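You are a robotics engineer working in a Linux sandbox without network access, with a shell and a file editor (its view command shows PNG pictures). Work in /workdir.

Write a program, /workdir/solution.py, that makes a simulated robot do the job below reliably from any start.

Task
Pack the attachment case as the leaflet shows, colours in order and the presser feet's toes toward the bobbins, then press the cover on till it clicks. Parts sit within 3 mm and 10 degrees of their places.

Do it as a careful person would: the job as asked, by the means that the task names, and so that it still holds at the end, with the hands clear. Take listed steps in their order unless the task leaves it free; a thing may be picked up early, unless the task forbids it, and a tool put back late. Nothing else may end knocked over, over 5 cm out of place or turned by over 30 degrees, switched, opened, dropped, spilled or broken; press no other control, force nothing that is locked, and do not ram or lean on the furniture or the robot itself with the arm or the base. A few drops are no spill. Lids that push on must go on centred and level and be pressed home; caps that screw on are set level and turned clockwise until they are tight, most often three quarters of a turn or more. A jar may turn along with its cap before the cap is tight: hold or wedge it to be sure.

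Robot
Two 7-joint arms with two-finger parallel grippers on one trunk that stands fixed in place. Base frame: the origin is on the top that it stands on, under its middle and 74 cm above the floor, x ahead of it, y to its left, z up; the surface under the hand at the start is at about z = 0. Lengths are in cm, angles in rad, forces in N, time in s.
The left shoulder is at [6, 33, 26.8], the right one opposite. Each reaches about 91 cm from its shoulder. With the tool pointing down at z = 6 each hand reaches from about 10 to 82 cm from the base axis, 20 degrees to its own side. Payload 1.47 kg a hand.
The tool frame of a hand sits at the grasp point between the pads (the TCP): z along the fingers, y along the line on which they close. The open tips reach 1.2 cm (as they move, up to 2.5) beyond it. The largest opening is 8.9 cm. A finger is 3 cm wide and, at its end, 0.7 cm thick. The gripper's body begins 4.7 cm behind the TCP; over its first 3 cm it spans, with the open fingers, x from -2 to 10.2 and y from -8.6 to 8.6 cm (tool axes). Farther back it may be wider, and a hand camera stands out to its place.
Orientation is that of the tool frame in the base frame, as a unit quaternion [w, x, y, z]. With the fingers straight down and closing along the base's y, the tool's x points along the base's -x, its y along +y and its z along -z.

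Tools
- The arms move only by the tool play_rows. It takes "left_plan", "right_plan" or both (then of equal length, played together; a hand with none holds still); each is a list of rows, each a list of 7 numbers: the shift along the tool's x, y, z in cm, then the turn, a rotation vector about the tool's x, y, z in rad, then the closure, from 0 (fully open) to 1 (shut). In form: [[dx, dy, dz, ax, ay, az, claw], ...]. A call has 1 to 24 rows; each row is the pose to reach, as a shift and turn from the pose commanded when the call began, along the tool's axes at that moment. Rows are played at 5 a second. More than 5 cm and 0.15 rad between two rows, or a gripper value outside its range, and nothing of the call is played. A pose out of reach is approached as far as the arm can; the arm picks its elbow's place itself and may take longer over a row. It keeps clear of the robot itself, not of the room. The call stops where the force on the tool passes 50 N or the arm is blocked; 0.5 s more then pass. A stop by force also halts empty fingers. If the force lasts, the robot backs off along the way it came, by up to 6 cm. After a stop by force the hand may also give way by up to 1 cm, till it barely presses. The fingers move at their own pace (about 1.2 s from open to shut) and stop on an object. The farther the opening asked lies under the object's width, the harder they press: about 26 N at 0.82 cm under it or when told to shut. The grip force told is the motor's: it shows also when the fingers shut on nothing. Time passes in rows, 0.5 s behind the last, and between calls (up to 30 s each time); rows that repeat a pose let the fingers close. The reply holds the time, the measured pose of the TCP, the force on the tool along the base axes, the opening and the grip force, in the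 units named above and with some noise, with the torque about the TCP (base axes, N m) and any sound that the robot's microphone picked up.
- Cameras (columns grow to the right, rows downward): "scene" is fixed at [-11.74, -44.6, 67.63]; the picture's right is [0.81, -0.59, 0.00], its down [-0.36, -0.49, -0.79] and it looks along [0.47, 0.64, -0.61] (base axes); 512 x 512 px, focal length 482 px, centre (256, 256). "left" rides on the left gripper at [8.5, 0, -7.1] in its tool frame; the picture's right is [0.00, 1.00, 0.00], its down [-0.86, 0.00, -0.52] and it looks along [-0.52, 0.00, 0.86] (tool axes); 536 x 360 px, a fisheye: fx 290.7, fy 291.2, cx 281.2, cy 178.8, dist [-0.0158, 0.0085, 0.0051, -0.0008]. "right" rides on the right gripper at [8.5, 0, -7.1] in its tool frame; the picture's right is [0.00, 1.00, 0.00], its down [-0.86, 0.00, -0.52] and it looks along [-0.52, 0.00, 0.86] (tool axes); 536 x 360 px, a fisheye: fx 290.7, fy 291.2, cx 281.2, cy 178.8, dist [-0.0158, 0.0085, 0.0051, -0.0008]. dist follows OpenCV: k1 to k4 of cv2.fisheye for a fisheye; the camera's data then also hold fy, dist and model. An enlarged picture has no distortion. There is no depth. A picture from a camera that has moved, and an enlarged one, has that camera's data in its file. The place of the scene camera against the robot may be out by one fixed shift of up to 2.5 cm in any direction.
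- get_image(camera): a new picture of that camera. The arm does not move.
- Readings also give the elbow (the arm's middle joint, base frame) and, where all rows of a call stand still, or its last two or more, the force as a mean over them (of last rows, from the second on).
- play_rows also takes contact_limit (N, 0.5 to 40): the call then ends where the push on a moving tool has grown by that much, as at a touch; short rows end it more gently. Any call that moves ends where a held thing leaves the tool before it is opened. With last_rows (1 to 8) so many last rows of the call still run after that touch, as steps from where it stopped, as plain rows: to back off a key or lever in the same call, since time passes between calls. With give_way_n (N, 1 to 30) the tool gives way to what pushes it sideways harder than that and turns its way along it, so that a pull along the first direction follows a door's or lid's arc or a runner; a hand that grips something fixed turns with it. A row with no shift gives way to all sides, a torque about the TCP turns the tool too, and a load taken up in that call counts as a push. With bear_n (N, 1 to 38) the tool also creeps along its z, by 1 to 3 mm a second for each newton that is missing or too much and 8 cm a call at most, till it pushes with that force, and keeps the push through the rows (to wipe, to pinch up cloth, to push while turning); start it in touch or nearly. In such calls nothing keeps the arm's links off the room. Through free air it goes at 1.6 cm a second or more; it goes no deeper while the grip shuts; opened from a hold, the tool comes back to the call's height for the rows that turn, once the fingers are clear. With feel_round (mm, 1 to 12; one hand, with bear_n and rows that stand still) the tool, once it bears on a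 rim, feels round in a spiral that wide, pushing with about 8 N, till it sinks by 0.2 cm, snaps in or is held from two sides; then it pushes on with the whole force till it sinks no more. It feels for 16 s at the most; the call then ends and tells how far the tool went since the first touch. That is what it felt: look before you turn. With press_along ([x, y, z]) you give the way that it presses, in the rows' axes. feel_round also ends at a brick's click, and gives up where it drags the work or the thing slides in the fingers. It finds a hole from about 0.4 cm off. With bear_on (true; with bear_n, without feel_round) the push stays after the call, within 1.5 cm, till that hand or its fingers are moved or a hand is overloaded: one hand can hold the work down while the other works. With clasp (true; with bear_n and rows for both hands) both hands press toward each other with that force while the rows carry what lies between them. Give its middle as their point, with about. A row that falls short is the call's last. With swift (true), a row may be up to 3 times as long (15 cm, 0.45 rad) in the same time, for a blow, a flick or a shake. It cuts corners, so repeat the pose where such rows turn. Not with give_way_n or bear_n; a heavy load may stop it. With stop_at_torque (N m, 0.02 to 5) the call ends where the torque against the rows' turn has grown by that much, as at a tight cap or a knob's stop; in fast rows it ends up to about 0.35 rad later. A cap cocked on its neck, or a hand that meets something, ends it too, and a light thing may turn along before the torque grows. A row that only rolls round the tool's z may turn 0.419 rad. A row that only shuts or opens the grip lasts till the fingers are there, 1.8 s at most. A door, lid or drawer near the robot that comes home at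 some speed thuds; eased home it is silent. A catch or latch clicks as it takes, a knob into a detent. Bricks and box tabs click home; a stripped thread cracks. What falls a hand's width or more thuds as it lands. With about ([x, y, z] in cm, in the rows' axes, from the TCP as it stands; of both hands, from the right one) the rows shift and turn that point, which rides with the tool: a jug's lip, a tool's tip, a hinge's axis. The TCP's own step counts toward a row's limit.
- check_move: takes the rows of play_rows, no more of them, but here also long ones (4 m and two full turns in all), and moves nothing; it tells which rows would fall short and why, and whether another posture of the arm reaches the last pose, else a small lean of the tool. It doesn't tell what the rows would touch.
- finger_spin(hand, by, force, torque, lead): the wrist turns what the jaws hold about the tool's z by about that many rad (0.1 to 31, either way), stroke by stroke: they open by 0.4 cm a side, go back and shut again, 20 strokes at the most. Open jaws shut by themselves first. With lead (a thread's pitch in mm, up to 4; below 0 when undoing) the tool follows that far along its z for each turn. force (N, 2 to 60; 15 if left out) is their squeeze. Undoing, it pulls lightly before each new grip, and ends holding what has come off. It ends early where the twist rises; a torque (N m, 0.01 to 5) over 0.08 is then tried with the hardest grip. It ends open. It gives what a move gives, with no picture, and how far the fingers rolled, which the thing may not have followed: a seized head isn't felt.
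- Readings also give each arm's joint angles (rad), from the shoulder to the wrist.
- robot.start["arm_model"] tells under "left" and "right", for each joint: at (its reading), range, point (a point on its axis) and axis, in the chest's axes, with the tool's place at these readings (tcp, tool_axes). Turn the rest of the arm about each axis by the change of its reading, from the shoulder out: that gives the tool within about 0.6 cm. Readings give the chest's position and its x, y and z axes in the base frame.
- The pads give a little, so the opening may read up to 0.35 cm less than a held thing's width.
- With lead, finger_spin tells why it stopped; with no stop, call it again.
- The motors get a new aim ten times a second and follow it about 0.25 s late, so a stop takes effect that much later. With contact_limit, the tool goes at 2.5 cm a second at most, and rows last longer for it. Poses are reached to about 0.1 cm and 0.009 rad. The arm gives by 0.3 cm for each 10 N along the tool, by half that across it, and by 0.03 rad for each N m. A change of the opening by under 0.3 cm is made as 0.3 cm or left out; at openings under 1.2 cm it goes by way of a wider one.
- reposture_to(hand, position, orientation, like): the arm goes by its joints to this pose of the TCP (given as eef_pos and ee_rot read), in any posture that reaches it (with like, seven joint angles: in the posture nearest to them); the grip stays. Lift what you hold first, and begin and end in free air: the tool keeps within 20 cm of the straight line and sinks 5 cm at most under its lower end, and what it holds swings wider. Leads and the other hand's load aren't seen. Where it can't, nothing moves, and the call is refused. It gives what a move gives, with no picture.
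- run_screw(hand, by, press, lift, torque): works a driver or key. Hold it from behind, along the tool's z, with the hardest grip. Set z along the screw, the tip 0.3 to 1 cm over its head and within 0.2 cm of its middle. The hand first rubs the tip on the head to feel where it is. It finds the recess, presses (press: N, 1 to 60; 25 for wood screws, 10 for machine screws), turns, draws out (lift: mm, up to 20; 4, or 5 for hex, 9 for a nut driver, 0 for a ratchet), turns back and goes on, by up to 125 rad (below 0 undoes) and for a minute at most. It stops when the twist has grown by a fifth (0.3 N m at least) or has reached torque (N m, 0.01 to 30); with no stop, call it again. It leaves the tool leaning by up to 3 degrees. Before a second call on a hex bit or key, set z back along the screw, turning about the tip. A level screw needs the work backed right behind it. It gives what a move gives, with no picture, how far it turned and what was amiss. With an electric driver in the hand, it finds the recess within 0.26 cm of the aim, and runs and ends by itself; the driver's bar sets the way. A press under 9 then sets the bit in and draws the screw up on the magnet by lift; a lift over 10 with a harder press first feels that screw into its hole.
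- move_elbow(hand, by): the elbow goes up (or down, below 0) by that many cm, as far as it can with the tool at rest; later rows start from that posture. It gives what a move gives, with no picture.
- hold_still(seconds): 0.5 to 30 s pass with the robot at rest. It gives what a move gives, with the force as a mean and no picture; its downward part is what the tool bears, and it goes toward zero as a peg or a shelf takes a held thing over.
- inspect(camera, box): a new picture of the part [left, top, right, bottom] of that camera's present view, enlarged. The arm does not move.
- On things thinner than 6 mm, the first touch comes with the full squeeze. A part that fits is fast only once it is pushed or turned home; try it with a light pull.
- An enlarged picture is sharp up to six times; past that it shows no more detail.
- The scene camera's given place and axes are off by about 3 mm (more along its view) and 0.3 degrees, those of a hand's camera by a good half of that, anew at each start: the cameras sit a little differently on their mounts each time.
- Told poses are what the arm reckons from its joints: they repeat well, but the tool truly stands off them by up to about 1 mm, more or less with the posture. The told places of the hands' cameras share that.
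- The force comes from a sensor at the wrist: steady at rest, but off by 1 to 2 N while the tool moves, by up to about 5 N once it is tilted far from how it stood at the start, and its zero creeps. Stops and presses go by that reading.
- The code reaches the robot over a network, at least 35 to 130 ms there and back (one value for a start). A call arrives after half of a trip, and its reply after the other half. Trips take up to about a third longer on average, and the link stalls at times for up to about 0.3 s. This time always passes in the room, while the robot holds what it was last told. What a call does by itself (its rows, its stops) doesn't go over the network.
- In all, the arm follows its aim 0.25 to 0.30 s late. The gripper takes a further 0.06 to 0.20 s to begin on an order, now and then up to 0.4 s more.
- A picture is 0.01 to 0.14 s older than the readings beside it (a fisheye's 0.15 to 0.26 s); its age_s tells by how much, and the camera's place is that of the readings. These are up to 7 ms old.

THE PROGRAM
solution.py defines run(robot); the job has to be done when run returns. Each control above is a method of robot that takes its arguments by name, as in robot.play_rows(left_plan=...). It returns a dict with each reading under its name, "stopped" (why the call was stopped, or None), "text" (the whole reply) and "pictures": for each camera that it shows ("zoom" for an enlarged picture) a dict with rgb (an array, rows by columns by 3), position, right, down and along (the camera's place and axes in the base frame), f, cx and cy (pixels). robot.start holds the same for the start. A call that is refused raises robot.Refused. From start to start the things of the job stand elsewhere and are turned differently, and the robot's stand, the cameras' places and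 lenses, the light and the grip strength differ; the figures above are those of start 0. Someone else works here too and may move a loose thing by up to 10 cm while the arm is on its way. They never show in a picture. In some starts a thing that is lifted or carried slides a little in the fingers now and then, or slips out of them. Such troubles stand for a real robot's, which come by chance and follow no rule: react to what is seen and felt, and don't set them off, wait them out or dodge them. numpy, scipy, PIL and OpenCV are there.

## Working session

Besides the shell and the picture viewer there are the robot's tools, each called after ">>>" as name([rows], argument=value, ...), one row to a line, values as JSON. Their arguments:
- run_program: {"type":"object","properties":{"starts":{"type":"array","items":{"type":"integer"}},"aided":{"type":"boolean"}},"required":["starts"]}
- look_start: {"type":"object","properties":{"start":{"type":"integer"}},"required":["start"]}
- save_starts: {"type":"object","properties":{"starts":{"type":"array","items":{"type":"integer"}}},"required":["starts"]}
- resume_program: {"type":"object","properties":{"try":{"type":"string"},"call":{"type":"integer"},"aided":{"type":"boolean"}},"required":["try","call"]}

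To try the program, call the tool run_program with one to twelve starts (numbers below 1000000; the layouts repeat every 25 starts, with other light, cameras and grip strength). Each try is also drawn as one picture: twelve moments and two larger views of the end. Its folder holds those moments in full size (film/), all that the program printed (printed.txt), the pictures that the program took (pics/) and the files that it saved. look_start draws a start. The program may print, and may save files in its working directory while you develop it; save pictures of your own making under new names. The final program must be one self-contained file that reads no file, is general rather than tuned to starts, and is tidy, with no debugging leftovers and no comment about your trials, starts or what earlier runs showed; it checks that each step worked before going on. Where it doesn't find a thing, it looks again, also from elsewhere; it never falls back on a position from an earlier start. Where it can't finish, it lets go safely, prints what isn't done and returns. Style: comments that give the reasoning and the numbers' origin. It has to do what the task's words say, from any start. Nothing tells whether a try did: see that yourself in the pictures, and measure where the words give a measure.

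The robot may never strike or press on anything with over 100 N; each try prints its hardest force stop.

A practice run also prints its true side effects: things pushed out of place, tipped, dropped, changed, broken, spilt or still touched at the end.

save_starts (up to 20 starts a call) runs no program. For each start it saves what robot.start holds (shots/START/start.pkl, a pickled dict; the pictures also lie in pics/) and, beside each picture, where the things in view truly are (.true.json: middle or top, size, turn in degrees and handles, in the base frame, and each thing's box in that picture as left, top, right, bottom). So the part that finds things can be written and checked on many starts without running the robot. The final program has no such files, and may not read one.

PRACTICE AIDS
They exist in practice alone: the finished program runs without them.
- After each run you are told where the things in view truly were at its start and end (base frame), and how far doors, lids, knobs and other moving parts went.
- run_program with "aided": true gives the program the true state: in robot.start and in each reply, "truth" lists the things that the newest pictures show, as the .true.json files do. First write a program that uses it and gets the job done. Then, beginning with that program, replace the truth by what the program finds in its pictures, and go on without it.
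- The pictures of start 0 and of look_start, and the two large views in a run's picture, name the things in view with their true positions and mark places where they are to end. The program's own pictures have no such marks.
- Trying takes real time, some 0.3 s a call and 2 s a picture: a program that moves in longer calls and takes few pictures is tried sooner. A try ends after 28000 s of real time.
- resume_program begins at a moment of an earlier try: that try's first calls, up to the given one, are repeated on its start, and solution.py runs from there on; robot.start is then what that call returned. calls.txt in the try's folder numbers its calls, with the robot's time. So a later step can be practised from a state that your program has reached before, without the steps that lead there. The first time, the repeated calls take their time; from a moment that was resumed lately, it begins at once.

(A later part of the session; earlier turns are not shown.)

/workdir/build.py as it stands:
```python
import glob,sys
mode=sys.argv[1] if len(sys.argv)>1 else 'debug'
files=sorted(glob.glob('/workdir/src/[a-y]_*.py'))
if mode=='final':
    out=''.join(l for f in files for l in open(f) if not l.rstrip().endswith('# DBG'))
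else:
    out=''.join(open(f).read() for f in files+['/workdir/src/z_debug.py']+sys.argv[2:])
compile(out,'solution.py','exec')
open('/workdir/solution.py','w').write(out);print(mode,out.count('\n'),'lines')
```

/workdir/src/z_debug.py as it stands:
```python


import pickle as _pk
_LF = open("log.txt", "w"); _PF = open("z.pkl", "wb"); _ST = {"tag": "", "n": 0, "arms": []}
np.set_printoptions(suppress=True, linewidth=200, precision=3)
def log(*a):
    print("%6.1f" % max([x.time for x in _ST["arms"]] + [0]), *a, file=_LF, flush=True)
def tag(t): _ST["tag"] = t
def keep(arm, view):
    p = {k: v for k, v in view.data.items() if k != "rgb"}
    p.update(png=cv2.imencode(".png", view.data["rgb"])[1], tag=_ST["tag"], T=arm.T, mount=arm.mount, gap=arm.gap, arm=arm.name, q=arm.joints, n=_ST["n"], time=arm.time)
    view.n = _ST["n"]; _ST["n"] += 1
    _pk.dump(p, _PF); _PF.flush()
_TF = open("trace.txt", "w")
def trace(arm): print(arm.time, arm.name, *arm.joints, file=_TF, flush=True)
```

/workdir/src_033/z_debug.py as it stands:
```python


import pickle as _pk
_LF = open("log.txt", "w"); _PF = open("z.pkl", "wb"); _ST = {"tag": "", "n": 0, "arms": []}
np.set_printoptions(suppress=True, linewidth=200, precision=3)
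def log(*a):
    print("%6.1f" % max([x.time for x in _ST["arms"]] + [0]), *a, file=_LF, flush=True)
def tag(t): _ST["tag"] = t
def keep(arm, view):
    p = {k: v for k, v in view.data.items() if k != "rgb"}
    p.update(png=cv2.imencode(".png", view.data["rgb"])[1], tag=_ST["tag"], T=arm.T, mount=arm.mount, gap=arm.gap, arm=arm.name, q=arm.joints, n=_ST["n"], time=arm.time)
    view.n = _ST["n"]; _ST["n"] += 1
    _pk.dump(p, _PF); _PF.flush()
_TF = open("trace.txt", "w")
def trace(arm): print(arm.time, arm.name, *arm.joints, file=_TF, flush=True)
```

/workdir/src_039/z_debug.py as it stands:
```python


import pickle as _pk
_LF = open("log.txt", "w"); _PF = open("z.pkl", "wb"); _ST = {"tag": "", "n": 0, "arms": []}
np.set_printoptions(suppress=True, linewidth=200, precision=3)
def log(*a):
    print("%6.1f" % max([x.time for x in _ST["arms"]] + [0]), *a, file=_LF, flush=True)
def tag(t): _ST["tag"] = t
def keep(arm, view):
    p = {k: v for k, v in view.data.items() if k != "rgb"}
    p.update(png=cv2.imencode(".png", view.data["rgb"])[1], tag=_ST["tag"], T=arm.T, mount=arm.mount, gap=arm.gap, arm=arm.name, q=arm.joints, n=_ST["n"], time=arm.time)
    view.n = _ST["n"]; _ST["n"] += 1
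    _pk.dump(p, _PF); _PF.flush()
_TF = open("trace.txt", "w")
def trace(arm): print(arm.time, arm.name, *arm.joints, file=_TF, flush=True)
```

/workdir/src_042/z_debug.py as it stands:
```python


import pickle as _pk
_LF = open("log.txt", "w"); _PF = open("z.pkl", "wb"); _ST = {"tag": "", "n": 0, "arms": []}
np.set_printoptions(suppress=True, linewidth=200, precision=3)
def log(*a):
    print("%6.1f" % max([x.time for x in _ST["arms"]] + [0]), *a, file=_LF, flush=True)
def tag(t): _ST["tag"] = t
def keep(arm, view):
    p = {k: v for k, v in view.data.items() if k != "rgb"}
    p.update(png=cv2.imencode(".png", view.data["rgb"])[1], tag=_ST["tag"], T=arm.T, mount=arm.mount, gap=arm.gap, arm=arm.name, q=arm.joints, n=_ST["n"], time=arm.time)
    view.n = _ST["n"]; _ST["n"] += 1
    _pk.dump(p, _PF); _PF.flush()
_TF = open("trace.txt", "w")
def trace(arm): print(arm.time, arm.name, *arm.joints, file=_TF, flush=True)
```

```bash
cd /workdir && cat src/g_scout.py
```

```text
# ----------------------------------------------------------------------------
# Keeping track of where everything is
# ----------------------------------------------------------------------------

SURE, LIKELY = 0.6, 0.36  # merits: wrong shapes stay under the first, and few right ones under the second
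NEARBY = 72  # the job's parts lie within this of the case; the winder's own bobbins, 80 cm off and more, don't


def solve_mount(sights):
    """The mount and the case's pose that suit all (tool pose, case in the camera's frame) pairs."""
    def errors(x):
        # Spreads: the mount's as described, the table's height, and one sight's scatter.
        terms = [x[:3] / 0.4, x[3:6] / 0.004, x[8:9] / 0.05]
        for tool, seen in sights:
            off = inverse(upright(*x[6:])) @ tool @ MOUNT @ pose(x[:3], x[3:6]) @ seen
            terms += [off[:3, 3] / 0.025, turn_of(off) / 0.0025]
        return np.concatenate(terms)

    case = sights[-1][0] @ MOUNT @ sights[-1][1]
    x = least_squares(errors, [0] * 6 + [*case[:2, 3], 0, yaw_of(case)], loss="soft_l1").x
    log("mount", len(sights), x, errors(x)[7:].reshape(-1, 6).std(0))  # DBG
    return MOUNT @ pose(x[:3], x[3:6]), upright(*x[6:])


class Scout:
    def __init__(self, arms):
        self.arms = arms
        self.parts, self.cover = job_parts(), job_cover()
        self.case = job_case(self.parts)
        self.room = Room(arms, [self.case, self.cover, *self.parts])
        self.untouched = True  # until then all parts stand as they were laid out

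    def missing(self, least=SURE):
        return [thing for thing in self.room.things if thing.merit < least]

    def on_case(self, point, margin=0.0):
        if self.case.T is None:
            return False
        return within(*apply(inverse(self.case.T), point)[:2], 21 + 2 * margin, 14.6 + 2 * margin)

    def covered(self):
        """Whether the cover lies on the case, or may have fallen there; its corners are 13 cm from its middle."""
        # With one edge on the case's base, its middle is 0.5 cm up.
        if self.cover.T is not None:
            return self.cover.T[2, 3] > 0.3 and self.on_case(self.cover.place, 13)
        return self.cover.last_seen is not None and self.on_case(self.cover.last_seen, 13)

    def seat_for(self, part, like):
        return part.aligned(self.case.T @ part.seat, like)

    def off_seat(self, part, T):
        """How far the farthest corner of a part at T is from its place."""
        return norm(apply(T, part.body.hull) - apply(self.seat_for(part, T), part.body.hull)).max()

    def screened(self, view, part, point):
        """The view, knowing what hides a part at a point. The cover hides nothing."""
        others = self.room.loose([part, self.cover])
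        view.screens[1:] = [(body, T) for body, T in others if body.distance(apply(inverse(T), point)) < 6]
        return view

    # --- places to look from

    def activate(self, arm):
        """Readies an arm for close work."""
        self.room.park(self.room.other(arm))
        arm.parked = False
        if not arm.calibrated and self.case.T is not None and not self.covered():
            self.calibrate(arm)

    def visit(self, lookouts):
        """Goes to one after another of those (arm, pose) pairs that it can reach, and yields the arm."""
        for arm, T in lookouts:
            if self.room.posture(arm, T) is None:
                continue
            # The other arm is sent aside only if that would open a way.
            if self.room.other(arm).parked or self.room.way_to(arm, T, alone=True):
                self.activate(arm)
                if self.room.travel(arm, T):
                    yield arm

    def by_turn(self):
        return sorted(self.arms, key=lambda arm: arm.parked)

    def around(self, point, distance):
        """Lookouts on a point from all sides: up to 25 degrees aslant or, by a wall, more so and farther off."""
        rings = ((0.1, 0.5), 1), ((-0.2, 0.85), 1), ((0.1, -0.3, 0.95), 1.5)
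        for (tilts, far), arm in product(rings, self.by_turn()):
            for tilt, twist in product(tilts, (1.0, -1.0, 2.4, -2.4, 0, 2.85, -2.85)):
                T = arm.aimed(point, twist, tilt, far * distance)
                if self.room.in_sight(point + 0.5 * EZ, apply(T, MOUNT[:3, 3])):
                    yield arm, T

    def overview(self):
        """With a tilt of 0.3 a picture from up high spans about 1 m by 60 cm; three turns fill the circle."""
        stands = (34, 23), (44, 4), (24, 8), (50, 24), (32, 46)
        return [(arm, hand_pose((x, arm.side * y, HIGH), yaw, 0.3))
                for (x, y), arm, yaw in product(stands, self.arms[::-1], (PI, PI / 2, -PI / 2))]

    # --- looking for what is missing

    def survey(self):
        """The first look round, with both hands up high: it finds the walls, the leaflet and the things."""
        charts, zoomed, lookouts = [], [], self.overview()
        hemmed_in = [arm for arm in self.arms if not self.find_wall(arm)]
        for arm in self.arms:
            if self.room.steer(arm, hand_pose((*arm.T[:2, 3], HIGH), PI, 0.2), TALL + 3):
                charts.append(self.take_in(arm, zoomed))
        while True:
            # Each look may have shown more room to turn in.
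            hemmed_in = [arm for arm in hemmed_in if not self.find_wall(arm)]
            # Four looks at the least, and one from each side, show what is behind tall things.
            unseen = {-1, 1} - {np.sign(chart.view.eye[1]) for chart in charts if abs(chart.view.eye[1]) > 18}
            wanting = len(charts) < 4 or (len(charts) < 8 and (unseen or not self.room.leaflet))
            if not wanting and not self.missing(SURE if len(charts) < 7 else LIKELY):
                break
            lookouts.sort(key=lambda lookout: lookout[0].side not in unseen or abs(lookout[1][1, 3]) < 20)
            arm = self.go_to_first(lookouts)
            if arm is None:
                break
            charts.append(self.take_in(arm, zoomed))
            if 4 <= len(charts) <= 8 and self.case.T is not None:
                # It stands by the case. Walls are as pale as paper, and the winder has a leaflet too.
                points = charts[0].points
                by_case = (self.room.within_walls(points) > 0) & (norm(points - self.case.place) < 45)
                score, T = spot_leaflet(charts, by_case)
                self.room.leaflet = [(leaflet_body(), T)] if score > 0.62 else []
                log("leaflet", score, T[:2, 3], np.degrees(yaw_of(T)))  # DBG
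        for thing in self.missing(LIKELY):
            thing.lose()
        log("survey", len(charts), self.room.low, self.room.high, *["\n   %s %.2f %s" % (t.name, t.merit, None if t.T is None else (t.T[:3, 3].round(2), round(np.degrees(yaw_of(t.T))))) for t in self.room.things])  # DBG
        for thing in self.room.things:
            thing.merit = float(thing.T is not None)
        # Seen from above at a slant, a known thing hides up to 7 cm of table round it.
        self.room.bare |= heights_of(self.room.fixed() + self.room.loose(), 7) > 0
        self.room.mark_clutter()
        self.untouched = False

    def find_wall(self, arm):
        """Looks out to the arm's own side, from where it is or from nearer the middle; returns whether it could."""
        for x, y in (arm.T[:2, 3], (40, 20 * arm.side), (34, 12 * arm.side)):
            if self.room.steer(arm, hand_pose((x, y, HIGH), arm.side * PI / 2), TALL + 3):
                self.room.widen(Chart(arm.look()))
                log("walls", arm.name, self.room.low, self.room.high)  # DBG
                return True
        return False

    def go_to_first(self, lookouts):
        """Goes, up high, to the first lookout that it can and strikes that off; returns the arm, or None."""
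        for i, (arm, T) in enumerate(lookouts):
            if self.room.travel(arm, T, TALL + 3):
                return lookouts.pop(i)[0]
        return None

    def search(self, thing):
        """Looks for a thing round where it was last, then everywhere; returns whether it was found."""
        if thing is self.cover and self.covered() and self.study_cover():
            return True
        if thing in self.parts and thing.last_seen is not None and self.on_case(thing.last_seen):
            # A part that fills its own pocket doesn't stand out as a stray.
            views = self.close_looks(thing, apply(self.case.T @ thing.seat, thing.middle))
            score, T = self.by_seat(thing, views) if views else (0, None)
            if score:
                self.note(thing, T)
                return True
        near = [] if thing.last_seen is None else self.around(thing.last_seen * (1, 1, 0), 30)
        rest = [lookout for arm in self.by_turn() for lookout in self.overview() if lookout[0] is arm]
        zoomed = []
        for lookouts, most in ((near, 4), (rest, None)):
            for arm in islice(self.visit(lookouts), most):
                self.look_round(arm, zoomed)
                if thing.T is not None:
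                    return True
        return False

    def look_round(self, arm, zoomed):
        """Takes in a picture, and has a close look at each part that turned up in it."""
        self.take_in(arm, zoomed)
        self.room.mark_clutter()
        for part in self.missing():
            if part.T is not None:
                self.study(part)

    def take_in(self, arm, zoomed):
        """Finds what is missing in one picture, with an enlarged one of each find; returns its chart."""
        tag("survey")  # DBG
        view = arm.look()
        table, chart = Chart(view), Chart(view, 0.8)
        self.room.take_in(table)
        for part in self.parts:
            if part.T is not None and not self.untouched and not part.packed and chart.empty_at(part.place):
                log("gone", part.name)  # DBG
                part.lose()
        specks = self.look_at_case(arm, view)
        self.look_at_cover(arm, view)
        known = [thing for thing in self.room.things if thing not in self.missing()]
        specks = chart.specks([(thing.body, thing.T) for thing in known]) + specks
        for speck in specks if self.case.T is not None else ():
            wanted = [part for part in self.missing() if part in self.parts]
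            if (wanted and norm(speck - self.case.place) < NEARBY and self.room.in_sight(speck, view.eye)
                    and sum(norm(speck - point) < 2.5 for point in zoomed) < 3):
                zoomed.append(speck)
                self.identify(arm, speck, wanted)
        return table

    def identify(self, arm, speck, wanted):
        """Tells which part a speck is. Parts that are known to be elsewhere compete too: they look much alike."""
        tag(("speck", speck))  # DBG
        view = arm.zoom(speck, 4.5)
        if not self.untouched:
            self.screened(view, None, speck)
        floor = FOAM_TOP * self.on_case(speck)
        near = norm(np.indices(view.image.shape[1::-1]).T - view.pixels(speck)) < 1.5 * view.scale_at(speck)
        # Of two parts with one name, the one that is less sure gets the find.
        kinds = {part.name: part for part in sorted(self.parts, key=lambda p: p.merit, reverse=True)}.values()
        kinds = [part for part in kinds if hued(view, part.hue)[near].mean() > 0.06]
        finds = [(*locate(part, view, upright(*speck[:2], floor), 2.0), part) for part in kinds]
        if not self.untouched:
            # A fallen part may lie against others. Those that are packed, or show at their own places, are not it.
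            finds = [(score, T, part) for score, T, part in finds if not part.packed and not self.is_known(part, T)]
            finds += [(*tumbled(part, [view], speck, floor), part) for part in kinds if part in wanted]
        log("speck", speck, *["%s %.2f" % (f[2].name, f[0]) for f in finds])  # DBG
        score, T, part = max(finds, key=first, default=(0, None, None))
        if part not in wanted:
            return
        # Any grey corner fits bare metal fairly well, so a weak fit counts only for a colour or where it is expected.
        expected = self.untouched or (part.last_seen is not None and norm(speck - part.last_seen) < 20)
        if score < (LIKELY / 2 if expected or part.hue is not None else SURE - 0.05):
            return
        # As laid out the parts stand apart; fallen ones may lie against each other.
        middle, apart = apply(T, part.middle), 2 if self.untouched else 0.8
        rivals = [p for p in self.parts if p.T is not None and norm(p.place - middle) < apart]
        if score > max(p.merit for p in [part, *rivals]):
            for rival in rivals:
                rival.lose()
            # Once parts may have tumbled, one picture from afar is not enough to be sure.
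            part.T, part.merit = T, score if self.untouched else score * SURE

    def is_known(self, kind, T):
        """Whether a part of this kind is known to be at T."""
        return any(part.name == kind.name and part.merit == 1 and norm(part.place - apply(T, part.middle)) < 0.6
                   for part in self.parts)

    def study(self, part):
        """Two close looks from different sides tell how a part lies, and whether that is in its seat."""
        near, rough, floor = part.place, part.T, FOAM_TOP * self.on_case(part.place)
        tag(("study", part.name, part.T))  # DBG
        views = self.close_looks(part, near)
        # With no lookout in reach, the find from afar has to do.
        score, T = tumbled(part, views, near, floor, [rough]) if views else (part.merit / SURE, rough)
        part.lose()
        if floor and views:
            score, T = max((score, T), self.by_seat(part, views), key=first)
        if views and score < 0.7:
            # With so many more poses to choose from, some fit better by chance; hence the handicap.
            propped = tumbled(part, views, near, floor, propped=True)
            score, T = propped if propped[0] > score + 0.08 else (score, T)
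        if part.on_peg and T[2, 2] < 0:
            T = turned(T, apply(T, part.middle), PI * T[:3, 0])
        log("study", part.name, len(views), "%.2f" % score, "at", apply(T, part.middle), "lean %.2f" % lean_of(T), "lowest %.2f" % part.shape.lowest(T))  # DBG
        if floor and self.off_seat(part, T) < 1 and not fills_pocket(part, self.case.T @ part.seat, views):
            return
        if score > (0.45 if len(views) > 1 else SURE):
            self.note(part, T)

    def close_looks(self, part, point):
        return [self.screened(arm.zoom(point, 4), part, point) for arm in islice(self.visit(self.around(point, 21)), 2)]

    def note(self, part, T):
        """Takes a fitted pose for true. The table's height is known better than a fit tells it."""
        points = apply(T, part.body.skin(0.4))
        borne = any(distances(body, points).min() < 0.5 for body in self.room.fixed() + self.room.loose([part]))
        if abs(part.shape.lowest(T)) < (0.25 if borne else 0.7):
            level = upright(*apply(T, part.middle)[:2], part.middle[2], yaw_of(T)) @ pose(-part.middle)
            T = level if lean_of(T) < 0.12 else shifted(T, -part.shape.lowest(T) * EZ)
        part.packed = self.is_seated(part, T)
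        part.T, part.merit = self.case.T @ part.seat if part.packed else T, 1.0

    def is_seated(self, part, T):
        # The task allows 3 mm; on the rim, a corner is 3.5 mm up.
        return self.case.T is not None and self.off_seat(part, T) < 0.27

    def by_seat(self, part, views):
        """Merit and pose of a part that is in its seat or rides on its rim; the merit is 0 unless that is sure."""
        seat = self.case.T @ part.seat
        # The freer fit has to be clearly better.
        fits = [(0.08, fit(part.shape, seat, views, (0.06, 0.06, 0.02, 0.005, 0.005, 0.03), 0.1)),
                (0, fit(part.shape, seat, views, (0.2, 0.2, 0.2, 0.1, 0.1, 0.15), 0.2))]
        score, T = max(((bonus + joint_merit(part, T, views), T) for bonus, T in fits), key=first)
        log("in seat", part.name, views[0].n, "%.2f %.2f" % (score, self.off_seat(part, T)), "" if fills_pocket(part, seat, views) else "EMPTY")  # DBG
        return score * (score > SURE and fills_pocket(part, seat, views)), T

    def in_seat(self, part, view):
        """Whether one picture shows a part in its seat; if so, it counts as packed."""
        score, T = self.by_seat(part, [self.screened(view, part, part.place)])
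        if score and self.is_seated(part, T):
            self.note(part, T)
            return True
        return False

    def see_again(self, arm, part):
        """A close look just before the grip: the part's exact pose, or None if it is not there."""
        if part is self.cover:
            return self.fit_cover(arm, part.T)
        tag(("pick", part.name, part.T))  # DBG
        view = self.screened(arm.zoom(part.place, 4), part, part.place)
        score, T = locate(part, view, part.T, 1.5)
        log("pick fit", view.n, "%.2f" % score, (T - part.T)[:3, 3], round(wrap(yaw_of(T) - yaw_of(part.T)), 2))  # DBG
        # A part that was told from afar may be one of its like; on the case it has had a close look already.
        doubtful = score < 0.7 and part.standing and not self.on_case(part.place)
        rivals = [p for p in self.parts if doubtful and p.hue == part.hue and p.name != part.name]
        if score < 0.4 or any(locate(rival, view, part.T, 1.5)[0] > score + 0.1 for rival in rivals):
            return None
        return part.aligned(T, part.T) if part.standing else T

    # --- the case and the cover

    def set_case(self, T):
        self.case.T, self.case.merit = T, 1.0
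        for thing in self.room.things:
            if thing.packed:
                thing.T = T @ thing.seat

    def fit_case(self, view, rough, least=0.4, exact=False):
        """Whether a picture shows the case within about 1 cm of rough; if so, its pose is taken from it.

        For exact work its height and tilt are free to take up the errors of arm and camera, and packed parts,
        which have play, don't count. Else they do: from afar or through the cover, a full case's outline is faint.
        """
        if exact:
            view.screens += [(part.body, rough @ part.seat) for part in self.parts if part.packed]
        level = upright(*rough[:2, 3], 0, yaw_of(rough))
        score, T = refine(case_shape(self.parts, not exact), level, view, 0.06, not exact)
        log("case fit", view.n, "%.2f" % score, T[:3, 3], turn_of(T @ pose(turn=PI / 2 * EZ)))  # DBG
        if score > least:
            self.set_case(T)
        return score > least

    def find_case(self, arm, view):
        """Whether the case shows anywhere in a whole picture."""
        score, rough = spot_case(view, self.parts)
        log("spot case", score, rough[:2, 3])  # DBG
        # With parts in their seats its two ends look alike from afar.
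        return score > 0.3 and any(self.fit_case(arm.zoom(rough[:3, 3], 14), T, 0.55, exact=self.untouched)
                                   for T in (rough, rough @ pose(turn=PI * EZ)))

    def look_at_case(self, arm, view):
        """Makes sure of the case's place if it is in the picture; returns where strays lie on it."""
        if self.case.T is None:
            self.find_case(arm, view)
        if self.case.T is None or self.untouched or self.covered():
            return []
        if view.sees(apply(self.case.T, self.case.body.hull)).mean() < 0.95:
            return []
        tag("case")  # DBG
        close = arm.zoom(self.case.place, 13)
        if self.fit_case(close, self.case.T):
            return strays(close, self.case.T, self.parts)
        if not self.find_case(arm, view):
            self.case.lose()
        return []

    def fit_cover(self, arm, rough):
        """The cover's exact pose if it is within about 1 cm of rough, else None."""
        tag("cover")  # DBG
        score, T = refine(self.cover.shape, rough, arm.zoom(apply(rough, 5 * EZ), 14), 0.12)
        log("cover fit", "%.2f" % score, T[:3, 3], turn_of(T))  # DBG
        return T if score > 0.5 else None

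    def look_at_cover(self, arm, view):
        """Finds the cover if it stands on the table; from afar its height is less sure than the table's."""
        if self.cover.T is None:
            score, rough = spot_cover(view)
            T = self.fit_cover(arm, rough) if score > 0.5 else None
            if T is not None:
                self.cover.T, self.cover.merit = upright(*T[:2, 3], 0, yaw_of(T)), 1.0

    def study_cover(self):
        """Whether two looks show how the cover lies round where it was last."""
        near = self.cover.last_seen * (1, 1, 0) + 7 * EZ
        tag(("study cover", near))  # DBG
        views = [arm.zoom(near, 17) for arm in islice(self.visit(self.around(near, 30)), 2)]
        score, T = fallen_cover(self.cover, views, near) if len(views) == 2 else (0, None)
        log("study cover", [v.n for v in views], "%.2f" % score, T is not None and (T[:3, 3], T[:3, 2], yaw_of(T)))  # DBG
        if score > 0.5:
            self.cover.T, self.cover.merit = T, 1.0
        return score > 0.5

    def calibrate(self, arm):
        """Finds how the camera sits on its mount: seen from all round, the case must stay in one place."""
        tag("cal")  # DBG
        sights, way = [], -np.sign(arm.twist(arm.T))
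        for twist, tilt, distance in ((-2.2, 0.5, 26), (-1.1, 0.1, 22), (0, 0.5, 20), (1.1, 0.1, 28), (2.2, 0.4, 23)):
            # A case that is far off or very near is in reach only with another tilt.
            poses = (arm.aimed(self.case.place, way * twist, t, distance) for t in (tilt, -0.15, 0.9))
            if any(self.room.travel(arm, T) for T in poses):
                view = arm.zoom(self.case.place, 13)
                if not self.fit_case(view, self.case.T, exact=True):
                    self.case.lose()
                    raise Mishap("the case is not where it was")
                sights.append((arm.T, inverse(view.camera) @ self.case.T))
        arm.calibrated = True
        if len(sights) >= 2:
            arm.mount, T = solve_mount(sights)
            self.set_case(T)

    def review(self):
        """Makes sure that all parts are still in their seats; one that two looks don't show there is studied."""
        doubtful = list(self.parts)
        tag("review")  # DBG
        for arm in islice(self.visit(self.around(self.case.place, 23)), 2):
            view = arm.zoom(self.case.place, 13)
            if not self.fit_case(view, self.case.T):
                self.case.lose()
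                raise Mishap("the case is not where it was")
            doubtful = [part for part in doubtful if not self.in_seat(part, view)]
            if not doubtful:
                break
        for part in doubtful:
            self.study(part)
```

```bash
cd /workdir && python build.py final >/dev/null && s=$(grep -n "^class Mishap" solution.py | cut -d: -f1) && e=$(grep -n "^class Room" solution.py | cut -d: -f1) && sed -n "$((s-22)),$((e-1))p" solution.py
```

```text
    shape, tip = Shape(1), tip_reach(gap)
    finger = (3, 0.75, tip - 1.25, tip), (3, 1.4, tip - 4, tip - 1.25), (3.4, 4.2, -4.7, tip - 4)
    for side, (width, thick, z0, z1) in product((-1, 1), finger):
        shape.box(0, side * (gap + thick) / 2, width, thick, z0, z1)
    shape.box(0, 0, 7, 10.4, -12, -4.7)
    return shape


# ----------------------------------------------------------------------------
# An arm with its hand and camera
# ----------------------------------------------------------------------------

OPEN = 8.9
# The hand camera in the tool frame, as described: it looks 31 degrees in toward the fingers.
MOUNT = pose((8.5, 0, -7.1), (0, -0.5428, 0)) @ pose(turn=(0, 0, PI / 2))
# Kept from the joints' stops (rad): at one the robot would swing its elbow out, except at the elbow's own.
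OFF_STOPS = np.array([0.12, 0.12, 0.12, 0.06, 0.12, 0.12, 0.12])
# How far (cm) the elbow may sink under its highest place before a move, and before a long move
# halts to raise it. Sideways that is a swing of about 3 and 8 cm.
SLIGHT, WANDERED = 0.2, 1.3


class Mishap(Exception):
    """A step did not work out; the job looks again and goes on from what it then sees."""


def hand_pose(position, yaw, tilt=0.0):
    """Fingers down, the camera looking toward yaw; a tilt of 0.54 turns its view straight down."""
    return upright(*position, yaw) @ pose(turn=(0, PI + tilt, 0))


def heading(T):
    """The yaw of hand_pose: the line on which the jaws close stays about level."""
    return np.arctan2(-T[0, 1], T[1, 1])


def backed(T, cm):
    return T @ pose((0, 0, -cm))


class Arm:
    def __init__(self, robot, name):
        self.robot, self.name = robot, name
        model, chest = robot.start["arm_model"][name], np.array(robot.start["chest position"])
        self.pivots, self.axes = np.array(model["point"]) + chest, np.array(model["axis"])
        self.zero, self.limits = np.array(model["at"]), np.array(model["range"]).T
        # With the third joint past a quarter turn, the elbow would fold over to its other side.
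        self.limits[:, 2] = -1.7, 1.7
        # With the sixth near 0 the wrist is stretched straight: it can't bend sideways, and may fold over too.
        self.limits[0, 5] = 0.12
        self.home = pose(model["tcp"] + chest)
        self.home[:3, :3] = Rotation.from_matrix(np.transpose(model["tool_axes"])).as_matrix()
        self.shoulder = self.pivots[0]
        self.side = np.sign(self.shoulder[1])
        self.mount, self.calibrated, self.parked = MOUNT, False, False
        self.asked, self.heard, self.aim = OPEN, "", self.home
        self.read(robot.start)

    def ask(self, control, **arguments):
        try:
            return getattr(self.robot, control)(**arguments)
        except self.robot.Refused as refusal:
            raise Mishap(f"{control} was refused: {refusal}") from refusal

    def read(self, reply):
        w, x, y, z = reply[self.name + "_ee_rot"]
        self.T = pose(reply[self.name + "_eef_pos"], Rotation.from_quat([x, y, z, w]).as_rotvec())
        self.joints = np.array(reply[self.name + "_joint angles"])
        self.gap = reply[self.name + "_finger_gap"]
        self.force = np.array(reply[self.name + "_contact_force"])
        self.stopped = reply["stopped"]
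        self.heard += str(reply.get("heard") or "")
        # Rows count from the commanded pose, which is not told. Each move ends some 0.3 mm off it,
        # anew each time, so a reading corrects the reckoning only in part unless the move was cut short.
        # Under a load the arm has given way, and the reading tells nothing of it.
        off = inverse(self.aim) @ self.T
        if not self.stopped and norm(off[:3, 3]) < 0.2 and norm(turn_of(off)) < 0.02:
            self.aim = self.aim @ pose(0.3 * off[:3, 3], 0.3 * turn_of(off))
        elif self.stopped or norm(self.force) < 8:
            self.aim = self.T

    def chain(self, joints):
        """The tool's pose and the joints' pivots and axes at these joint angles."""
        R, shift = np.eye(3), np.zeros(3)
        pivots, axes = np.empty((7, 3)), np.empty((7, 3))
        for i, angle in enumerate(joints - self.zero):
            pivots[i], axes[i] = R @ self.pivots[i] + shift, R @ self.axes[i]
            R = R @ cv2.Rodrigues(self.axes[i] * angle)[0]
            shift = pivots[i] - R @ self.pivots[i]
        T = pose(shift)
        T[:3, :3] = R
        return T @ self.home, pivots, axes

    def solve(self, joints, goal, rounds=5, free=1):
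        """The joint angles at a nearby goal, or None. Like the robot, it moves the (free) joints least."""
        # A joint that is now close to its stop may stay that close.
        low = np.minimum(self.limits[0] + OFF_STOPS, self.joints - 0.02)
        high = np.maximum(self.limits[1] - OFF_STOPS, self.joints + 0.02)
        for _ in range(rounds):
            T, pivots, axes = self.chain(joints)
            # 30 cm, about a link's length, weigh as much as one rad.
            error = np.r_[(goal - T)[:3, 3] / 30, cv2.Rodrigues(goal[:3, :3] @ T[:3, :3].T)[0].ravel()]
            if norm(error) < 0.003:
                return joints if ((low < joints) & (joints < high)).all() else None
            J = np.vstack([np.cross(axes, T[:3, 3] - pivots).T / 30, axes.T]) * free
            step = J.T @ np.linalg.solve(J @ J.T + 1e-4 * np.eye(6), error)
            joints = joints + step / max(abs(step).max() / 0.3, 1)
        return None

    def posture(self, T):
        """The joint angles at T with the elbow at its highest, where the third joint is at 0; or None."""
        guess = np.array([-self.side * self.bearing(T), 0, 0, 2.0, 0, 1.0, self.side * self.twist(T)])
        return self.solve(np.clip(guess, -2.9, 2.9), T, 20, np.arange(7) != 2)

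    def sag(self, joints):
        """How far the elbow is under the top of its circle round the line from shoulder to wrist."""
        _, pivots, _ = self.chain(joints)
        line, upper = unit(pivots[5] - pivots[1]), pivots[3] - pivots[1]
        spoke = upper - line * (line @ upper)
        return norm(spoke) * norm(line[:2]) - spoke[2]

    def raise_elbow(self):
        """Left to itself the elbow wanders aside. At its highest it is in line with the hand, away from walls."""
        top = self.posture(self.aim)
        if top is None or self.sag(self.joints) < SLIGHT:
            return
        # Unfolding a wrist that has folded over would swing the tool far off its place.
        if self.joints[5] < 0.1 or not self.reposture(top):
            self.read(self.ask("move_elbow", hand=self.name, by=20))
        if self.stopped:
            raise Mishap("the elbow's swing was stopped: " + self.stopped)

    def reposture(self, joints):
        """Changes to other joint angles for the same pose; returns whether the robot agreed."""
        x, y, z, w = Rotation.from_matrix(self.aim[:3, :3]).as_quat().tolist()
        place = dict(hand=self.name, position=self.aim[:3, 3].tolist(), orientation=[w, x, y, z])
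        # The joints go straight to the new posture; in steps of 0.35 rad the tool strays by under 5 mm.
        for like in np.linspace(self.joints, joints, int(abs(joints - self.joints).max() / 0.35) + 2)[1:]:
            try:
                self.read(self.robot.reposture_to(like=like.tolist(), **place))
            except self.robot.Refused:
                return False
            if self.stopped:
                break
        return True

    def unwind(self):
        """A wrist that starts near its stop has pushed the elbow far aside; turned back, it lets the elbow rise."""
        if abs(self.twist(self.T)) > 2.7:
            self.go(self.aim @ pose(turn=0.6 * self.side * np.sign(self.joints[6]) * EZ))
        self.raise_elbow()

    def links(self, joints):
        """Middles of balls, 6 cm in radius, that take in the arm from shoulder to flange.

        Measured in pictures from the other hand: along their axes the second joint's housing stands
        out by 11.7 cm toward the other arm, the fourth's and the sixth's by 12 and 8.5 cm away from it.
        """
        T, pivots, axes = self.chain(joints)
        shoulder, elbow, wrist, flange = pivots[[1, 3, 4, 6]]
        second, fourth, sixth = self.side * axes[1::2]
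        up, out = unit(pivots[2] - shoulder), axes[4] * np.sign(axes[4] @ (wrist - elbow))
        ends = [(shoulder, shoulder + 25 * up), (shoulder - 7.5 * second, shoulder - 7.5 * second + 13 * up),
                (elbow - fourth, elbow + 7.5 * fourth), (elbow + 7.5 * fourth, wrist - 25 * out + 3 * fourth),
                (wrist - 26 * out, wrist), (wrist - 12 * out + 2 * sixth, wrist + 4 * sixth),
                (flange - 10 * T[:3, 2], flange)]
        return np.vstack([np.linspace(a, b, n) for (a, b), n in zip(ends, (5, 3, 2, 3, 6, 3, 3))])

    def bearing(self, T):
        return np.arctan2(T[1, 3] - self.shoulder[1], T[0, 3] - self.shoulder[0])

    def twist(self, T):
        """About the last joint's angle: 0 with the camera on the far side, at its stop near pi."""
        return wrap(heading(T) - self.bearing(T) - PI)

    def over(self, point, twist, tilt):
        return hand_pose(point, self.bearing(pose(point)) + PI + twist, tilt)

    def aimed(self, point, twist, tilt, distance):
        """A pose from which the camera has a point in the middle of its picture."""
        T = self.over(point, twist, tilt)
        return shifted(T, point - apply(T @ MOUNT, distance * EZ))

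    def rows(self, poses):
        closure = float(np.clip(1 - self.asked / OPEN, 0, 1))
        rows, last = [], np.zeros(3)
        for T in poses:
            step = inverse(self.aim) @ T
            turn = turn_of(step)
            # Past half a circle the vector would flip, and the robot would turn the other way round.
            last = min(turn, turn - 2 * PI * unit(turn), key=lambda v: norm(v - last))
            rows.append([*map(float, (*step[:3, 3], *last)), closure])
        return {self.name + "_plan": rows}

    def play(self, poses, **options):
        """Runs through the poses, a row each; returns why it was stopped, or None."""
        # 20 rows a call keep a call's turn under half a circle.
        for start in range(0, len(poses), 20):
            rows = between(self.aim, poses[start], 4.9, 0.148)
            if len(rows) > 2:
                raise Mishap("the arm fell short of its way")
            rows += poses[start + 1:start + 20]
            reply = self.ask("play_rows", **self.rows(rows), **options)
            self.aim = rows[-1]
            self.read(reply)
            if self.stopped:
                return self.stopped
        return None

    def follow(self, poses):
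        """A move through free air; a row at rest at its end lets the arm settle."""
        if self.play(poses + poses[-1:]):
            raise Mishap("the move was stopped: " + self.stopped)
        if norm((self.T - poses[-1])[:3, 3]) > 0.6:
            raise Mishap("the arm fell short of its goal")

    def sweep(self, poses):
        """A long move, in legs after each of which the elbow is raised."""
        while poses:
            joints, rows = self.joints, 0
            while rows < len(poses) and (rows < 4 or joints is None or self.sag(joints) < WANDERED):
                joints, rows = joints if joints is None else self.solve(joints, poses[rows]), rows + 1
            self.follow(poses[:rows])
            poses = poses[rows:]
            if poses:
                self.raise_elbow()

    def go(self, goal, cm=1.5):
        self.follow(between(self.aim, goal, cm))

    def feel(self, goal, cm, newtons):
        """Goes toward goal in rows of so many cm; returns whether a push of so many newtons stopped it."""
        return bool(self.play(between(self.aim, goal, cm) + [goal], contact_limit=newtons))

    def set_gap(self, gap):
        self.asked = min(gap, OPEN)
        self.play([self.aim] * 3)

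    def would_follow(self, *legs):
        """Asks the robot, which knows its reach and its own body best; it takes 24 rows."""
        picks = [leg[i] for leg in legs for i in np.unique(np.linspace(0, len(leg) - 1, 11).astype(int))]
        try:
            reply = self.ask("check_move", **self.rows(picks))
        except Mishap:
            return False
        return "fall short" not in reply["text"]

    def view(self, picture):
        # The told camera pose is off by more than the tool's pose with the mount behind it.
        view = View(picture, self.T @ self.mount, [(gripper_shape(self.gap), self.T)])
        return view

    def look(self):
        return self.view(self.ask("get_image", camera=self.name)["pictures"][self.name])

    def zoom(self, point, radius):
        """An enlarged picture of a ball round a point, as far as the camera has it in view."""
        whole = View(self.robot.start["pictures"][self.name], self.T @ self.mount)
        middle, half = whole.pixels(point), radius * whole.scale_at(point)
        size = np.array(whole.image.shape[1::-1]) - 1
        middle = np.clip(middle, 4, size - 4)
        box = np.r_[np.maximum(middle - half, 0), np.minimum(middle + half, size)]
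        return self.view(self.ask("inspect", camera=self.name, box=[int(v) for v in box])["pictures"]["zoom"])


# ----------------------------------------------------------------------------
# The room, and ways through it
# ----------------------------------------------------------------------------

LINK = 7.0  # kept free round the middles of the arm's balls; the housings end 2 cm short of that
NARROW = 5.7  # and at the very least, on the way out of a tight spot
ROW = 2.5  # cm a row in transit, which is 12 cm a second
CLEAR = 8.5  # fingertips this high pass over all that is loose; the cover is the tallest, with 7 cm
TALL = 27.0  # the leaflet's height; whatever else stands on the table is taken to be as tall
HIGH = 36.0  # a TCP this high clears it, wherever it stands
CELL, CORNER, CELLS = 0.5, np.array([-20, -110]), (240, 440)  # the grid of all maps; x runs down the rows


def cell_of(points):
    index = np.rint((points[..., :2] - CORNER) / CELL).astype(int)
    return np.clip(index[..., 0], 0, CELLS[0] - 1), np.clip(index[..., 1], 0, CELLS[1] - 1)


def cell_points(z):
    rows, columns = np.indices(CELLS)
    return np.dstack([rows * CELL + CORNER[0], columns * CELL + CORNER[1], np.full(CELLS, z)])


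def disc(radius):
    n = round(radius / CELL)
    return (np.hypot(*np.mgrid[-n:n + 1, -n:n + 1]) < n + 0.5).astype(np.uint8)


def opened(mask, radius):
    """The parts of a map's mask that hold a disc of this radius."""
    return cv2.morphologyEx(mask.astype(np.uint8), cv2.MORPH_OPEN, disc(radius)) > 0


def stand_shape():
    """The robot's own fixed parts: the mast with its plate, and the arms' columns with their plugs."""
    shape = Shape(1)
    shape.cone(0, 0, 4.9, 4.9, 0, 7)
    shape.box(-3, 0, 18.6, 5, 0, 9.3)
    shape.box(-5, 0, 14.6, 5, 9.3, 60)
    for y in (-33, 33):
        shape.cone(6, y, 6.4, 6.4, 0, 18)
        shape.box(-2, y, 7, 7, 0, 5)
        shape.cone(6, y, 9.5, 9.5, 18, 34)
    return shape


@lru_cache(maxsize=None)
def hand_points(gap, step):
    """Points on the hand, its camera and the wrist, at most step apart on the fingers."""
    bulk = Shape(1)
    bulk.box(7, 0, 7, 8, -10.5, -5.7)
    bulk.cone(0, 0, 5, 5, -22, -13)
    fingers = gripper_shape(gap).skin(step)
    coarse = gripper_shape(gap).skin(1.4)
    return np.vstack([fingers[fingers[:, 2] > -2], coarse[coarse[:, 2] <= -2], bulk.skin(1.8)])


def heights_of(bodies, margin):
    """A map of the highest of the (shape, pose) pairs within margin of each cell."""
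    heights = np.zeros(CELLS, np.float32)
    solids = [apply(T, corners) for shape, T in bodies for corners in shape.corners()]
    for solid in sorted(solids, key=lambda points: points[:, 2].max()):
        hull = cv2.convexHull(np.stack(cell_of(solid)[::-1], 1).astype(np.int32))
        cv2.fillConvexPoly(heights, hull, float(solid[:, 2].max()))
    return cv2.dilate(heights, disc(margin))


def distances(body, points):
    """Distance of each point from a (shape, pose) pair, up to 2 cm."""
    shape, T = body
    local, result = apply(inverse(T), points), np.full(points.shape[:-1], 2.0)
    near = ((local > shape.bounds[0] - 2) & (local < shape.bounds[1] + 2)).all(-1)
    if near.any():
        result[near] = np.minimum(shape.distance(local[near]), 2.0)
    return result


def apply_each(poses, points):
    return points @ poses[:, :3, :3].transpose(0, 2, 1) + poses[:, None, :3, 3]


def rows_through(knots):
    legs = [between(a, b, 1.4 * ROW, 0.14) for a, b in zip(knots, knots[1:]) if abs(a - b).max() > 0.002]
    return sum(legs, []) or knots[-1:]


def level_way(arm, start, joints, goal, bow, turning):
    """Poses a row apart on a line bowed sideways by bow; the wrist turns in the given part of it."""
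    t = np.linspace(0, 1, 41)
    a, b = start[:3, 3], goal[:3, 3]
    # A hand that only turns on the spot bows toward or away from the robot.
    aside = unit(np.cross(EZ, b - a + 0.5 * EY))
    points = a + np.outer(t, b - a) + bow * np.outer(np.sin(PI * t), aside)
    # The last joint tells which way round the wrist stands; it can't pass through pi.
    twist = arm.side * joints[6] + wrap(arm.twist(start) - arm.side * joints[6])
    done = np.interp(t, turning, (0, 1))
    bearing = np.unwrap(np.arctan2(*(points - arm.shoulder)[:, 1::-1].T))
    yaw = bearing + PI + twist + done * (arm.twist(goal) - twist)
    leans = [turn_of(inverse(hand_pose(a, heading(T))) @ T) for T in (start, goal)]
    lean = leans[0] + np.outer(done, leans[1] - leans[0])
    turn = np.hypot(np.diff(yaw), norm(np.diff(lean, axis=0)))
    rows = np.r_[0, np.cumsum(np.maximum(norm(np.diff(points, axis=0)) / ROW, turn / 0.13) + 1e-6)]
    at = np.linspace(0, rows[-1], int(rows[-1]) + 2)
    samples = np.array([np.interp(at, rows, column) for column in np.c_[points, yaw, lean].T]).T
    return np.array([hand_pose(s[:3], s[3]) @ pose(turn=s[4:]) for s in samples])
```

```bash
cd /workdir && s=$(grep -n "^class Room" solution.py | cut -d: -f1) && e=$(grep -n "^# Keeping track of where everything is" solution.py | cut -d: -f1) && sed -n "${s},$((s+250))p" solution.py
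```

```text
class Room:
    def __init__(self, arms, things):
        self.arms, self.things = arms, things
        self.stand, self.leaflet, self.clutter = [(stand_shape(), np.eye(4))], [], []
        self.seen, self.bare = np.zeros(CELLS, bool), np.zeros(CELLS, bool)
        self.low, self.high = np.array([-np.inf, 0]), np.zeros(2)

    def allow_for(self, arm):
        """Walls may stand just beyond what the arms take up, until table is seen farther out."""
        taken = self.balls(arm, arm.joints)[:-3, :2]
        self.low, self.high = np.minimum(self.low, taken.min(0) - LINK), np.maximum(self.high, taken.max(0) + LINK)

    @staticmethod
    def balls(arm, joints):
        """The arm's links, and three more balls for the camera, the gripper's body and the fingers."""
        return np.vstack([arm.links(joints), apply(arm.chain(joints)[0], [(8, 0, -8), (3, 0, -8), (0, 0, -3)])])

    def other(self, arm):
        return next(a for a in self.arms if a is not arm)

    def fixed(self):
        return self.stand + self.leaflet + self.clutter

    def loose(self, but=()):
        return [(thing.body, thing.T) for thing in self.things if thing.T is not None and thing not in but]

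    def within_walls(self, points):
        """Distance of each point from the nearest wall."""
        return np.minimum(points[..., :2] - self.low, self.high - points[..., :2]).min(-1)

    def widen(self, chart, doubt=1):
        """Moves the walls out to the table's visible edge, less a doubt: 1 cm for the blur."""
        table = chart.main_table()[:, :2]
        if (self.within_walls(table) > 0).any():
            self.low = np.minimum(self.low, table.min(0) + doubt)
            self.high = np.maximum(self.high, table.max(0) - doubt)

    def take_in(self, chart):
        self.seen |= chart.seen
        self.bare |= opened(chart.table, 1.5)
        self.widen(chart)

    def mark_clutter(self):
        """Boxes over all that is larger than a part and was never seen as table."""
        points, shape = cell_points(0), Shape(1)
        # Behind x = 15 the robot's own body is in the pictures, and the table ends.
        unknown = opened(self.seen & ~self.bare & (self.within_walls(points) > 0) & (points[..., 0] > 15), 4)
        for row in range(0, CELLS[0], 8):
            ends = np.flatnonzero(np.diff(np.r_[0, unknown[row:row + 8].any(0), 0])) * CELL + CORNER[1]
            for y0, y1 in ends.reshape(-1, 2):
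                shape.box((row + 4) * CELL + CORNER[0], (y0 + y1) / 2, 8 * CELL, y1 - y0, 0, TALL)
        self.clutter = [(shape, np.eye(4))] if shape.solids else []

    def in_sight(self, point, eye):
        """Whether a point is over the table, which ends 10 cm behind the mast, and no fixed thing hides it."""
        line = np.linspace(point, eye, 60)
        return (point[0] > -10 and self.within_walls(point) > -1
                and all(distances(body, line).min() > 0 for body in self.fixed()))

    def clearances(self, points, but):
        """Least distance of the points from the walls and from each body, up to 2 cm."""
        return np.array([min(self.within_walls(points).min(), 2.0)]
                        + [distances(body, points).min() for body in self.fixed() + self.loose(but)])

    def elbow_room(self, arm, postures, alone):
        """Least distance of the arm's balls from the walls, the table, the other arm and each tall thing.

        If it is to be alone, only the other arm's shoulder counts: the rest can get out of the way.
        """
        balls, other = np.array([self.balls(arm, joints) for joints in postures]), self.other(arm)
        links, others = balls[:, :-3], self.balls(other, other.joints)[:1 if alone else None]
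        # The robot itself keeps its arms apart, so here their balls may touch.
        apart = norm(balls[..., None, :] - others).min() - 4.5
        gaps = [self.within_walls(links).min(), links[..., 2].min() - 1.5, apart]
        gaps += [shape.distance(apply(inverse(T), links)).min() for shape, T in self.leaflet + self.clutter]
        return np.array(gaps)

    def posture(self, arm, T):
        """The arm's joint angles at T, if it reaches there and has room; else None."""
        joints = arm.posture(T)
        return joints if joints is not None and self.elbow_room(arm, [joints], True).min() >= LINK else None

    def rollout(self, arm, joints, poses, alone=False):
        """The joint angles after the poses; None if the arm can't follow or would come near something."""
        postures = [joints]
        for T in poses:
            joints = arm.solve(postures[-1], T)
            # Near a singular posture a small step of the tool swings the joints far.
            if joints is None or abs(joints - postures[-1]).max() > 0.4:
                return None
            postures.append(joints)
            if arm.sag(joints) > WANDERED and (top := arm.posture(T)) is not None:
                postures.append(top)
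        # An arm that is close to something to begin with may use up a little of its spare to get away.
        start = self.elbow_room(arm, postures[:1], alone)
        least = np.minimum(np.clip(NARROW, start - 0.7, start - 0.1), LINK)
        return postures[-1] if (self.elbow_room(arm, postures, alone) >= least).all() else None

    def route(self, arm, start, joints, goal, points, floor, but=(), alone=False):
        """The poses of a way from start to goal and the joint angles at its end, or None.

        The hand's and its load's points stay above floor, and 1 cm above the loose things that they
        pass over. Of the bowed ways and the timings of the wrist's turn the shortest and lowest wins.
        """
        if not self.hand_passes([goal], points, but):
            return None
        heights = np.maximum(heights_of(self.loose(but), 1.5) + 1.0, floor)
        ways = []
        for bow, turning in product((0, 7, -7, 15, -15, 26, -26), ((0, 1), (0, 0.35), (0.65, 1), (0.35, 0.65))):
            poses = level_way(arm, start, joints, goal, bow, turning)
            placed = apply_each(poses, points)
            lack = np.maximum((heights[cell_of(placed)] - placed[..., 2]).max(1), 0)
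            for least in (0, 10, 28):
                # The arm lags by a row or two and cuts corners, so it rises that much sooner.
                lift = maximum_filter1d(np.maximum(lack, least - placed[..., 2].min(1)), 5, mode="nearest")
                if least == 0 or least > max(floor, placed[..., 2].min()):
                    ways.append((len(poses) + 0.15 * lift.sum() + lift.max(), poses, lift))
        ways = (rows_through([start, *(shifted(T, z * EZ) for T, z in zip(poses, lift)), goal])
                for _, poses, lift in sorted(ways, key=first))
        for rows in islice((rows for rows in ways if self.hand_passes([start] + rows, points, but)), 10):
            end = self.rollout(arm, joints, rows, alone)
            if end is not None:
                return rows, end
        return None

    def hand_passes(self, poses, points, but):
        """Whether the points keep 1 cm from walls and fixed things; less only near an end that is closer."""
        poses = np.array(poses)
        placed = apply_each(poses, points)
        free = np.min([self.within_walls(placed)] + [distances(body, placed) for body in self.fixed()], axis=(0, 2))
        ends = [free[i] - 0.1 + 0.1 * norm(poses[:, :3, 3] - poses[i, :3, 3]) for i in (0, -1)]
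        if free[-1] < 0.05 or (free < np.minimum(np.minimum(*ends), 1.0)).any():
            return False
        # The last rows come down among the loose things.
        return all(distances(body, placed[-3:]).min() > 0.1 for body in self.loose(but))

    @staticmethod
    def rise(arm):
        """Takes an empty hand out from among the things, so that it can open and turn freely."""
        lack = CLEAR - apply(arm.T, hand_points(round(arm.gap, 1), 1.0))[:, 2].min()
        if lack > 0.3:
            arm.go(shifted(arm.T, lack * EZ), ROW)

    def way_to(self, arm, goal, floor=CLEAR, alone=False):
        """The rows that take an empty hand, wide open, to goal; or None."""
        way = self.route(arm, arm.T, arm.joints, goal, hand_points(OPEN, 1.0), floor, alone=alone)
        return way and way[0]

    def travel(self, arm, goal, floor=CLEAR):
        """Goes to goal if there is a way, and if there is room to raise the elbow there, as the next move will."""
        return self.posture(arm, goal) is not None and self.steer(arm, goal, floor)

    def steer(self, arm, goal, floor):
        """Goes to goal if there is a way; returns whether it got there."""
        self.rise(arm)
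        arm.raise_elbow()
        rows = self.way_to(arm, goal, floor)
        if rows is None or not arm.would_follow(rows):
            return False
        arm.asked, arm.parked = OPEN, False
        try:
            arm.sweep(rows)
        except Mishap as trouble:
            print(f"{arm.name} arm: {trouble}")
            return False
        return True

    def back_off(self, arm, goal):
        """Takes the hand upright into the open, 40 cm from its shoulder, and turns it there as it is at goal."""
        way = unit((goal[:3, 3] - arm.shoulder) * (1, 1, 0))
        stand = arm.over(arm.shoulder * (1, 1, 0) + 40 * way + 16 * EZ, arm.twist(goal), 0)
        return abs(stand - arm.T).max() > 0.3 and self.travel(arm, stand)

    def parking_places(self, arm):
        """Poses out of the other arm's way: as far aside as the walls allow, and off the space over the case."""
        case, space, places = self.things[0], Shape(1), []
        space.box(0, 0, 21, 14.6, 0, HIGH)
        # A hand that is high up and near makes the elbow lean back; by a wall it has to be far out or low.
        for bearing, (reach, z) in product((1.0, 0.6, 0.2, -0.1, -0.3, -0.5), ((40, HIGH), (52, HIGH), (38, 14))):
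            way = np.array([np.cos(bearing), arm.side * np.sin(bearing), 0])
            T = arm.over(arm.shoulder * (1, 1, 0) + reach * way + z * EZ, 0, 0)
            if (joints := self.posture(arm, T)) is not None:
                # Turning aside swings the shoulder's housing forward. At 11 cm it leaves room for the other hand.
                clear = 11 if case.T is None else space.distance(apply(inverse(case.T), self.balls(arm, joints))).min()
                places.append((-min(int(clear), 11), T))
        return [T for _, T in sorted(places, key=first)]

    def park(self, arm):
        if not arm.parked and any(self.travel(arm, T) for T in self.parking_places(arm)):
            arm.raise_elbow()
        arm.parked = True


# ----------------------------------------------------------------------------
# Finding things in a picture
# ----------------------------------------------------------------------------

def tints(rgb):
    """Greenness, blueness and brightness as logarithms, so that shade changes only the last."""
    r, g, b = np.moveaxis(np.log(np.asarray(rgb, np.float32) + 3), -1, 0)
    return np.stack([g - (r + b) / 2, b - r, (r + g + b) / 3], -1)


def blurred(image, cm):
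    return cv2.GaussianBlur(image.astype(np.float32), (0, 0), cm / CELL)


def peaks(points, strength, least):
    """The points of a map's peaks that are 2.5 cm apart or more, the strongest first."""
    top = (strength == cv2.dilate(strength, disc(2.5))) & (strength > least)
    return list(points[top][np.argsort(-strength[top])])


def silhouette(shape, T, view, grow=0.0):
    """The pixels that a posed shape covers, grown by so many cm."""
    mask = np.zeros(view.image.shape[:2], np.uint8)
    for corners in shape.corners():
        cv2.fillConvexPoly(mask, cv2.convexHull(np.rint(view.pixels(apply(T, corners))).astype(np.int32)), 1)
    if grow:
        return cv2.distanceTransform(1 - mask, cv2.DIST_L2, 3) <= grow * view.scale_at(T[:3, 3])
    return mask > 0


class Chart:
    """A picture laid out on the grid, as if all it shows were at height z."""

    def __init__(self, view, z=0.0):
        self.view, self.points = view, cell_points(z)
        self.uv, ray = view.pixels(self.points).astype(np.float32), self.points - view.eye
        # Beyond 63 degrees from the vertical, things hide each other and smear out.
        self.seen = view.inside(self.uv, 3) & (norm(ray[..., :2]) < -2 * ray[..., 2])
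        self.seen[self.seen] = view.sees(self.points[self.seen])
        self.tint = tints(self.laid_out(view.smooth))
        # The table is the greenest of the large surfaces: 0.06 greener than wall and paper, whatever the
        # colour cast. What is dark is too grainy to tell, and only green parts pass 0.18.
        soft = blurred(self.tint, 0.6)
        lit = np.vstack([soft[self.seen & (soft[..., 2] > 3.5) & (soft[..., 0] < 0.18)], (0.1, 0, 4.5)])
        self.green = np.median(lit[lit[:, 0] > np.percentile(lit[:, 0], 95) - 0.03], 0)
        self.table = self.seen & (norm((soft - self.green) / (0.04, 0.09, 0.7)) < 1)

    def laid_out(self, image):
        return cv2.remap(image.astype(np.float32), self.uv, None, cv2.INTER_LINEAR)

    @cached_property
    def oddness(self):
        """How unlike the bare table round it each cell is (1 is clearly so), and how much of that there is."""
        bare = opened(self.table, 1.0)
        for _ in range(2):
            weight = blurred(bare, 2.0)
            around = blurred(self.tint * bare[..., None], 2.0) / (weight[..., None] + 1e-6)
            # These spreads are some three times the grain's and the soft shadows'.
```

```bash
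cd /workdir && grep -n -B3 -A4 "keep(" src/d_arm.py
```

```text
249-    def view(self, picture):
250-        # The told camera pose is off by more than the tool's pose with the mount behind it.
251-        view = View(picture, self.T @ self.mount, [(gripper_shape(self.gap), self.T)])
252:        keep(self, view)  # DBG
253-        return view
254-
255-    def look(self):
256-        return self.view(self.ask("get_image", camera=self.name)["pictures"][self.name])
```

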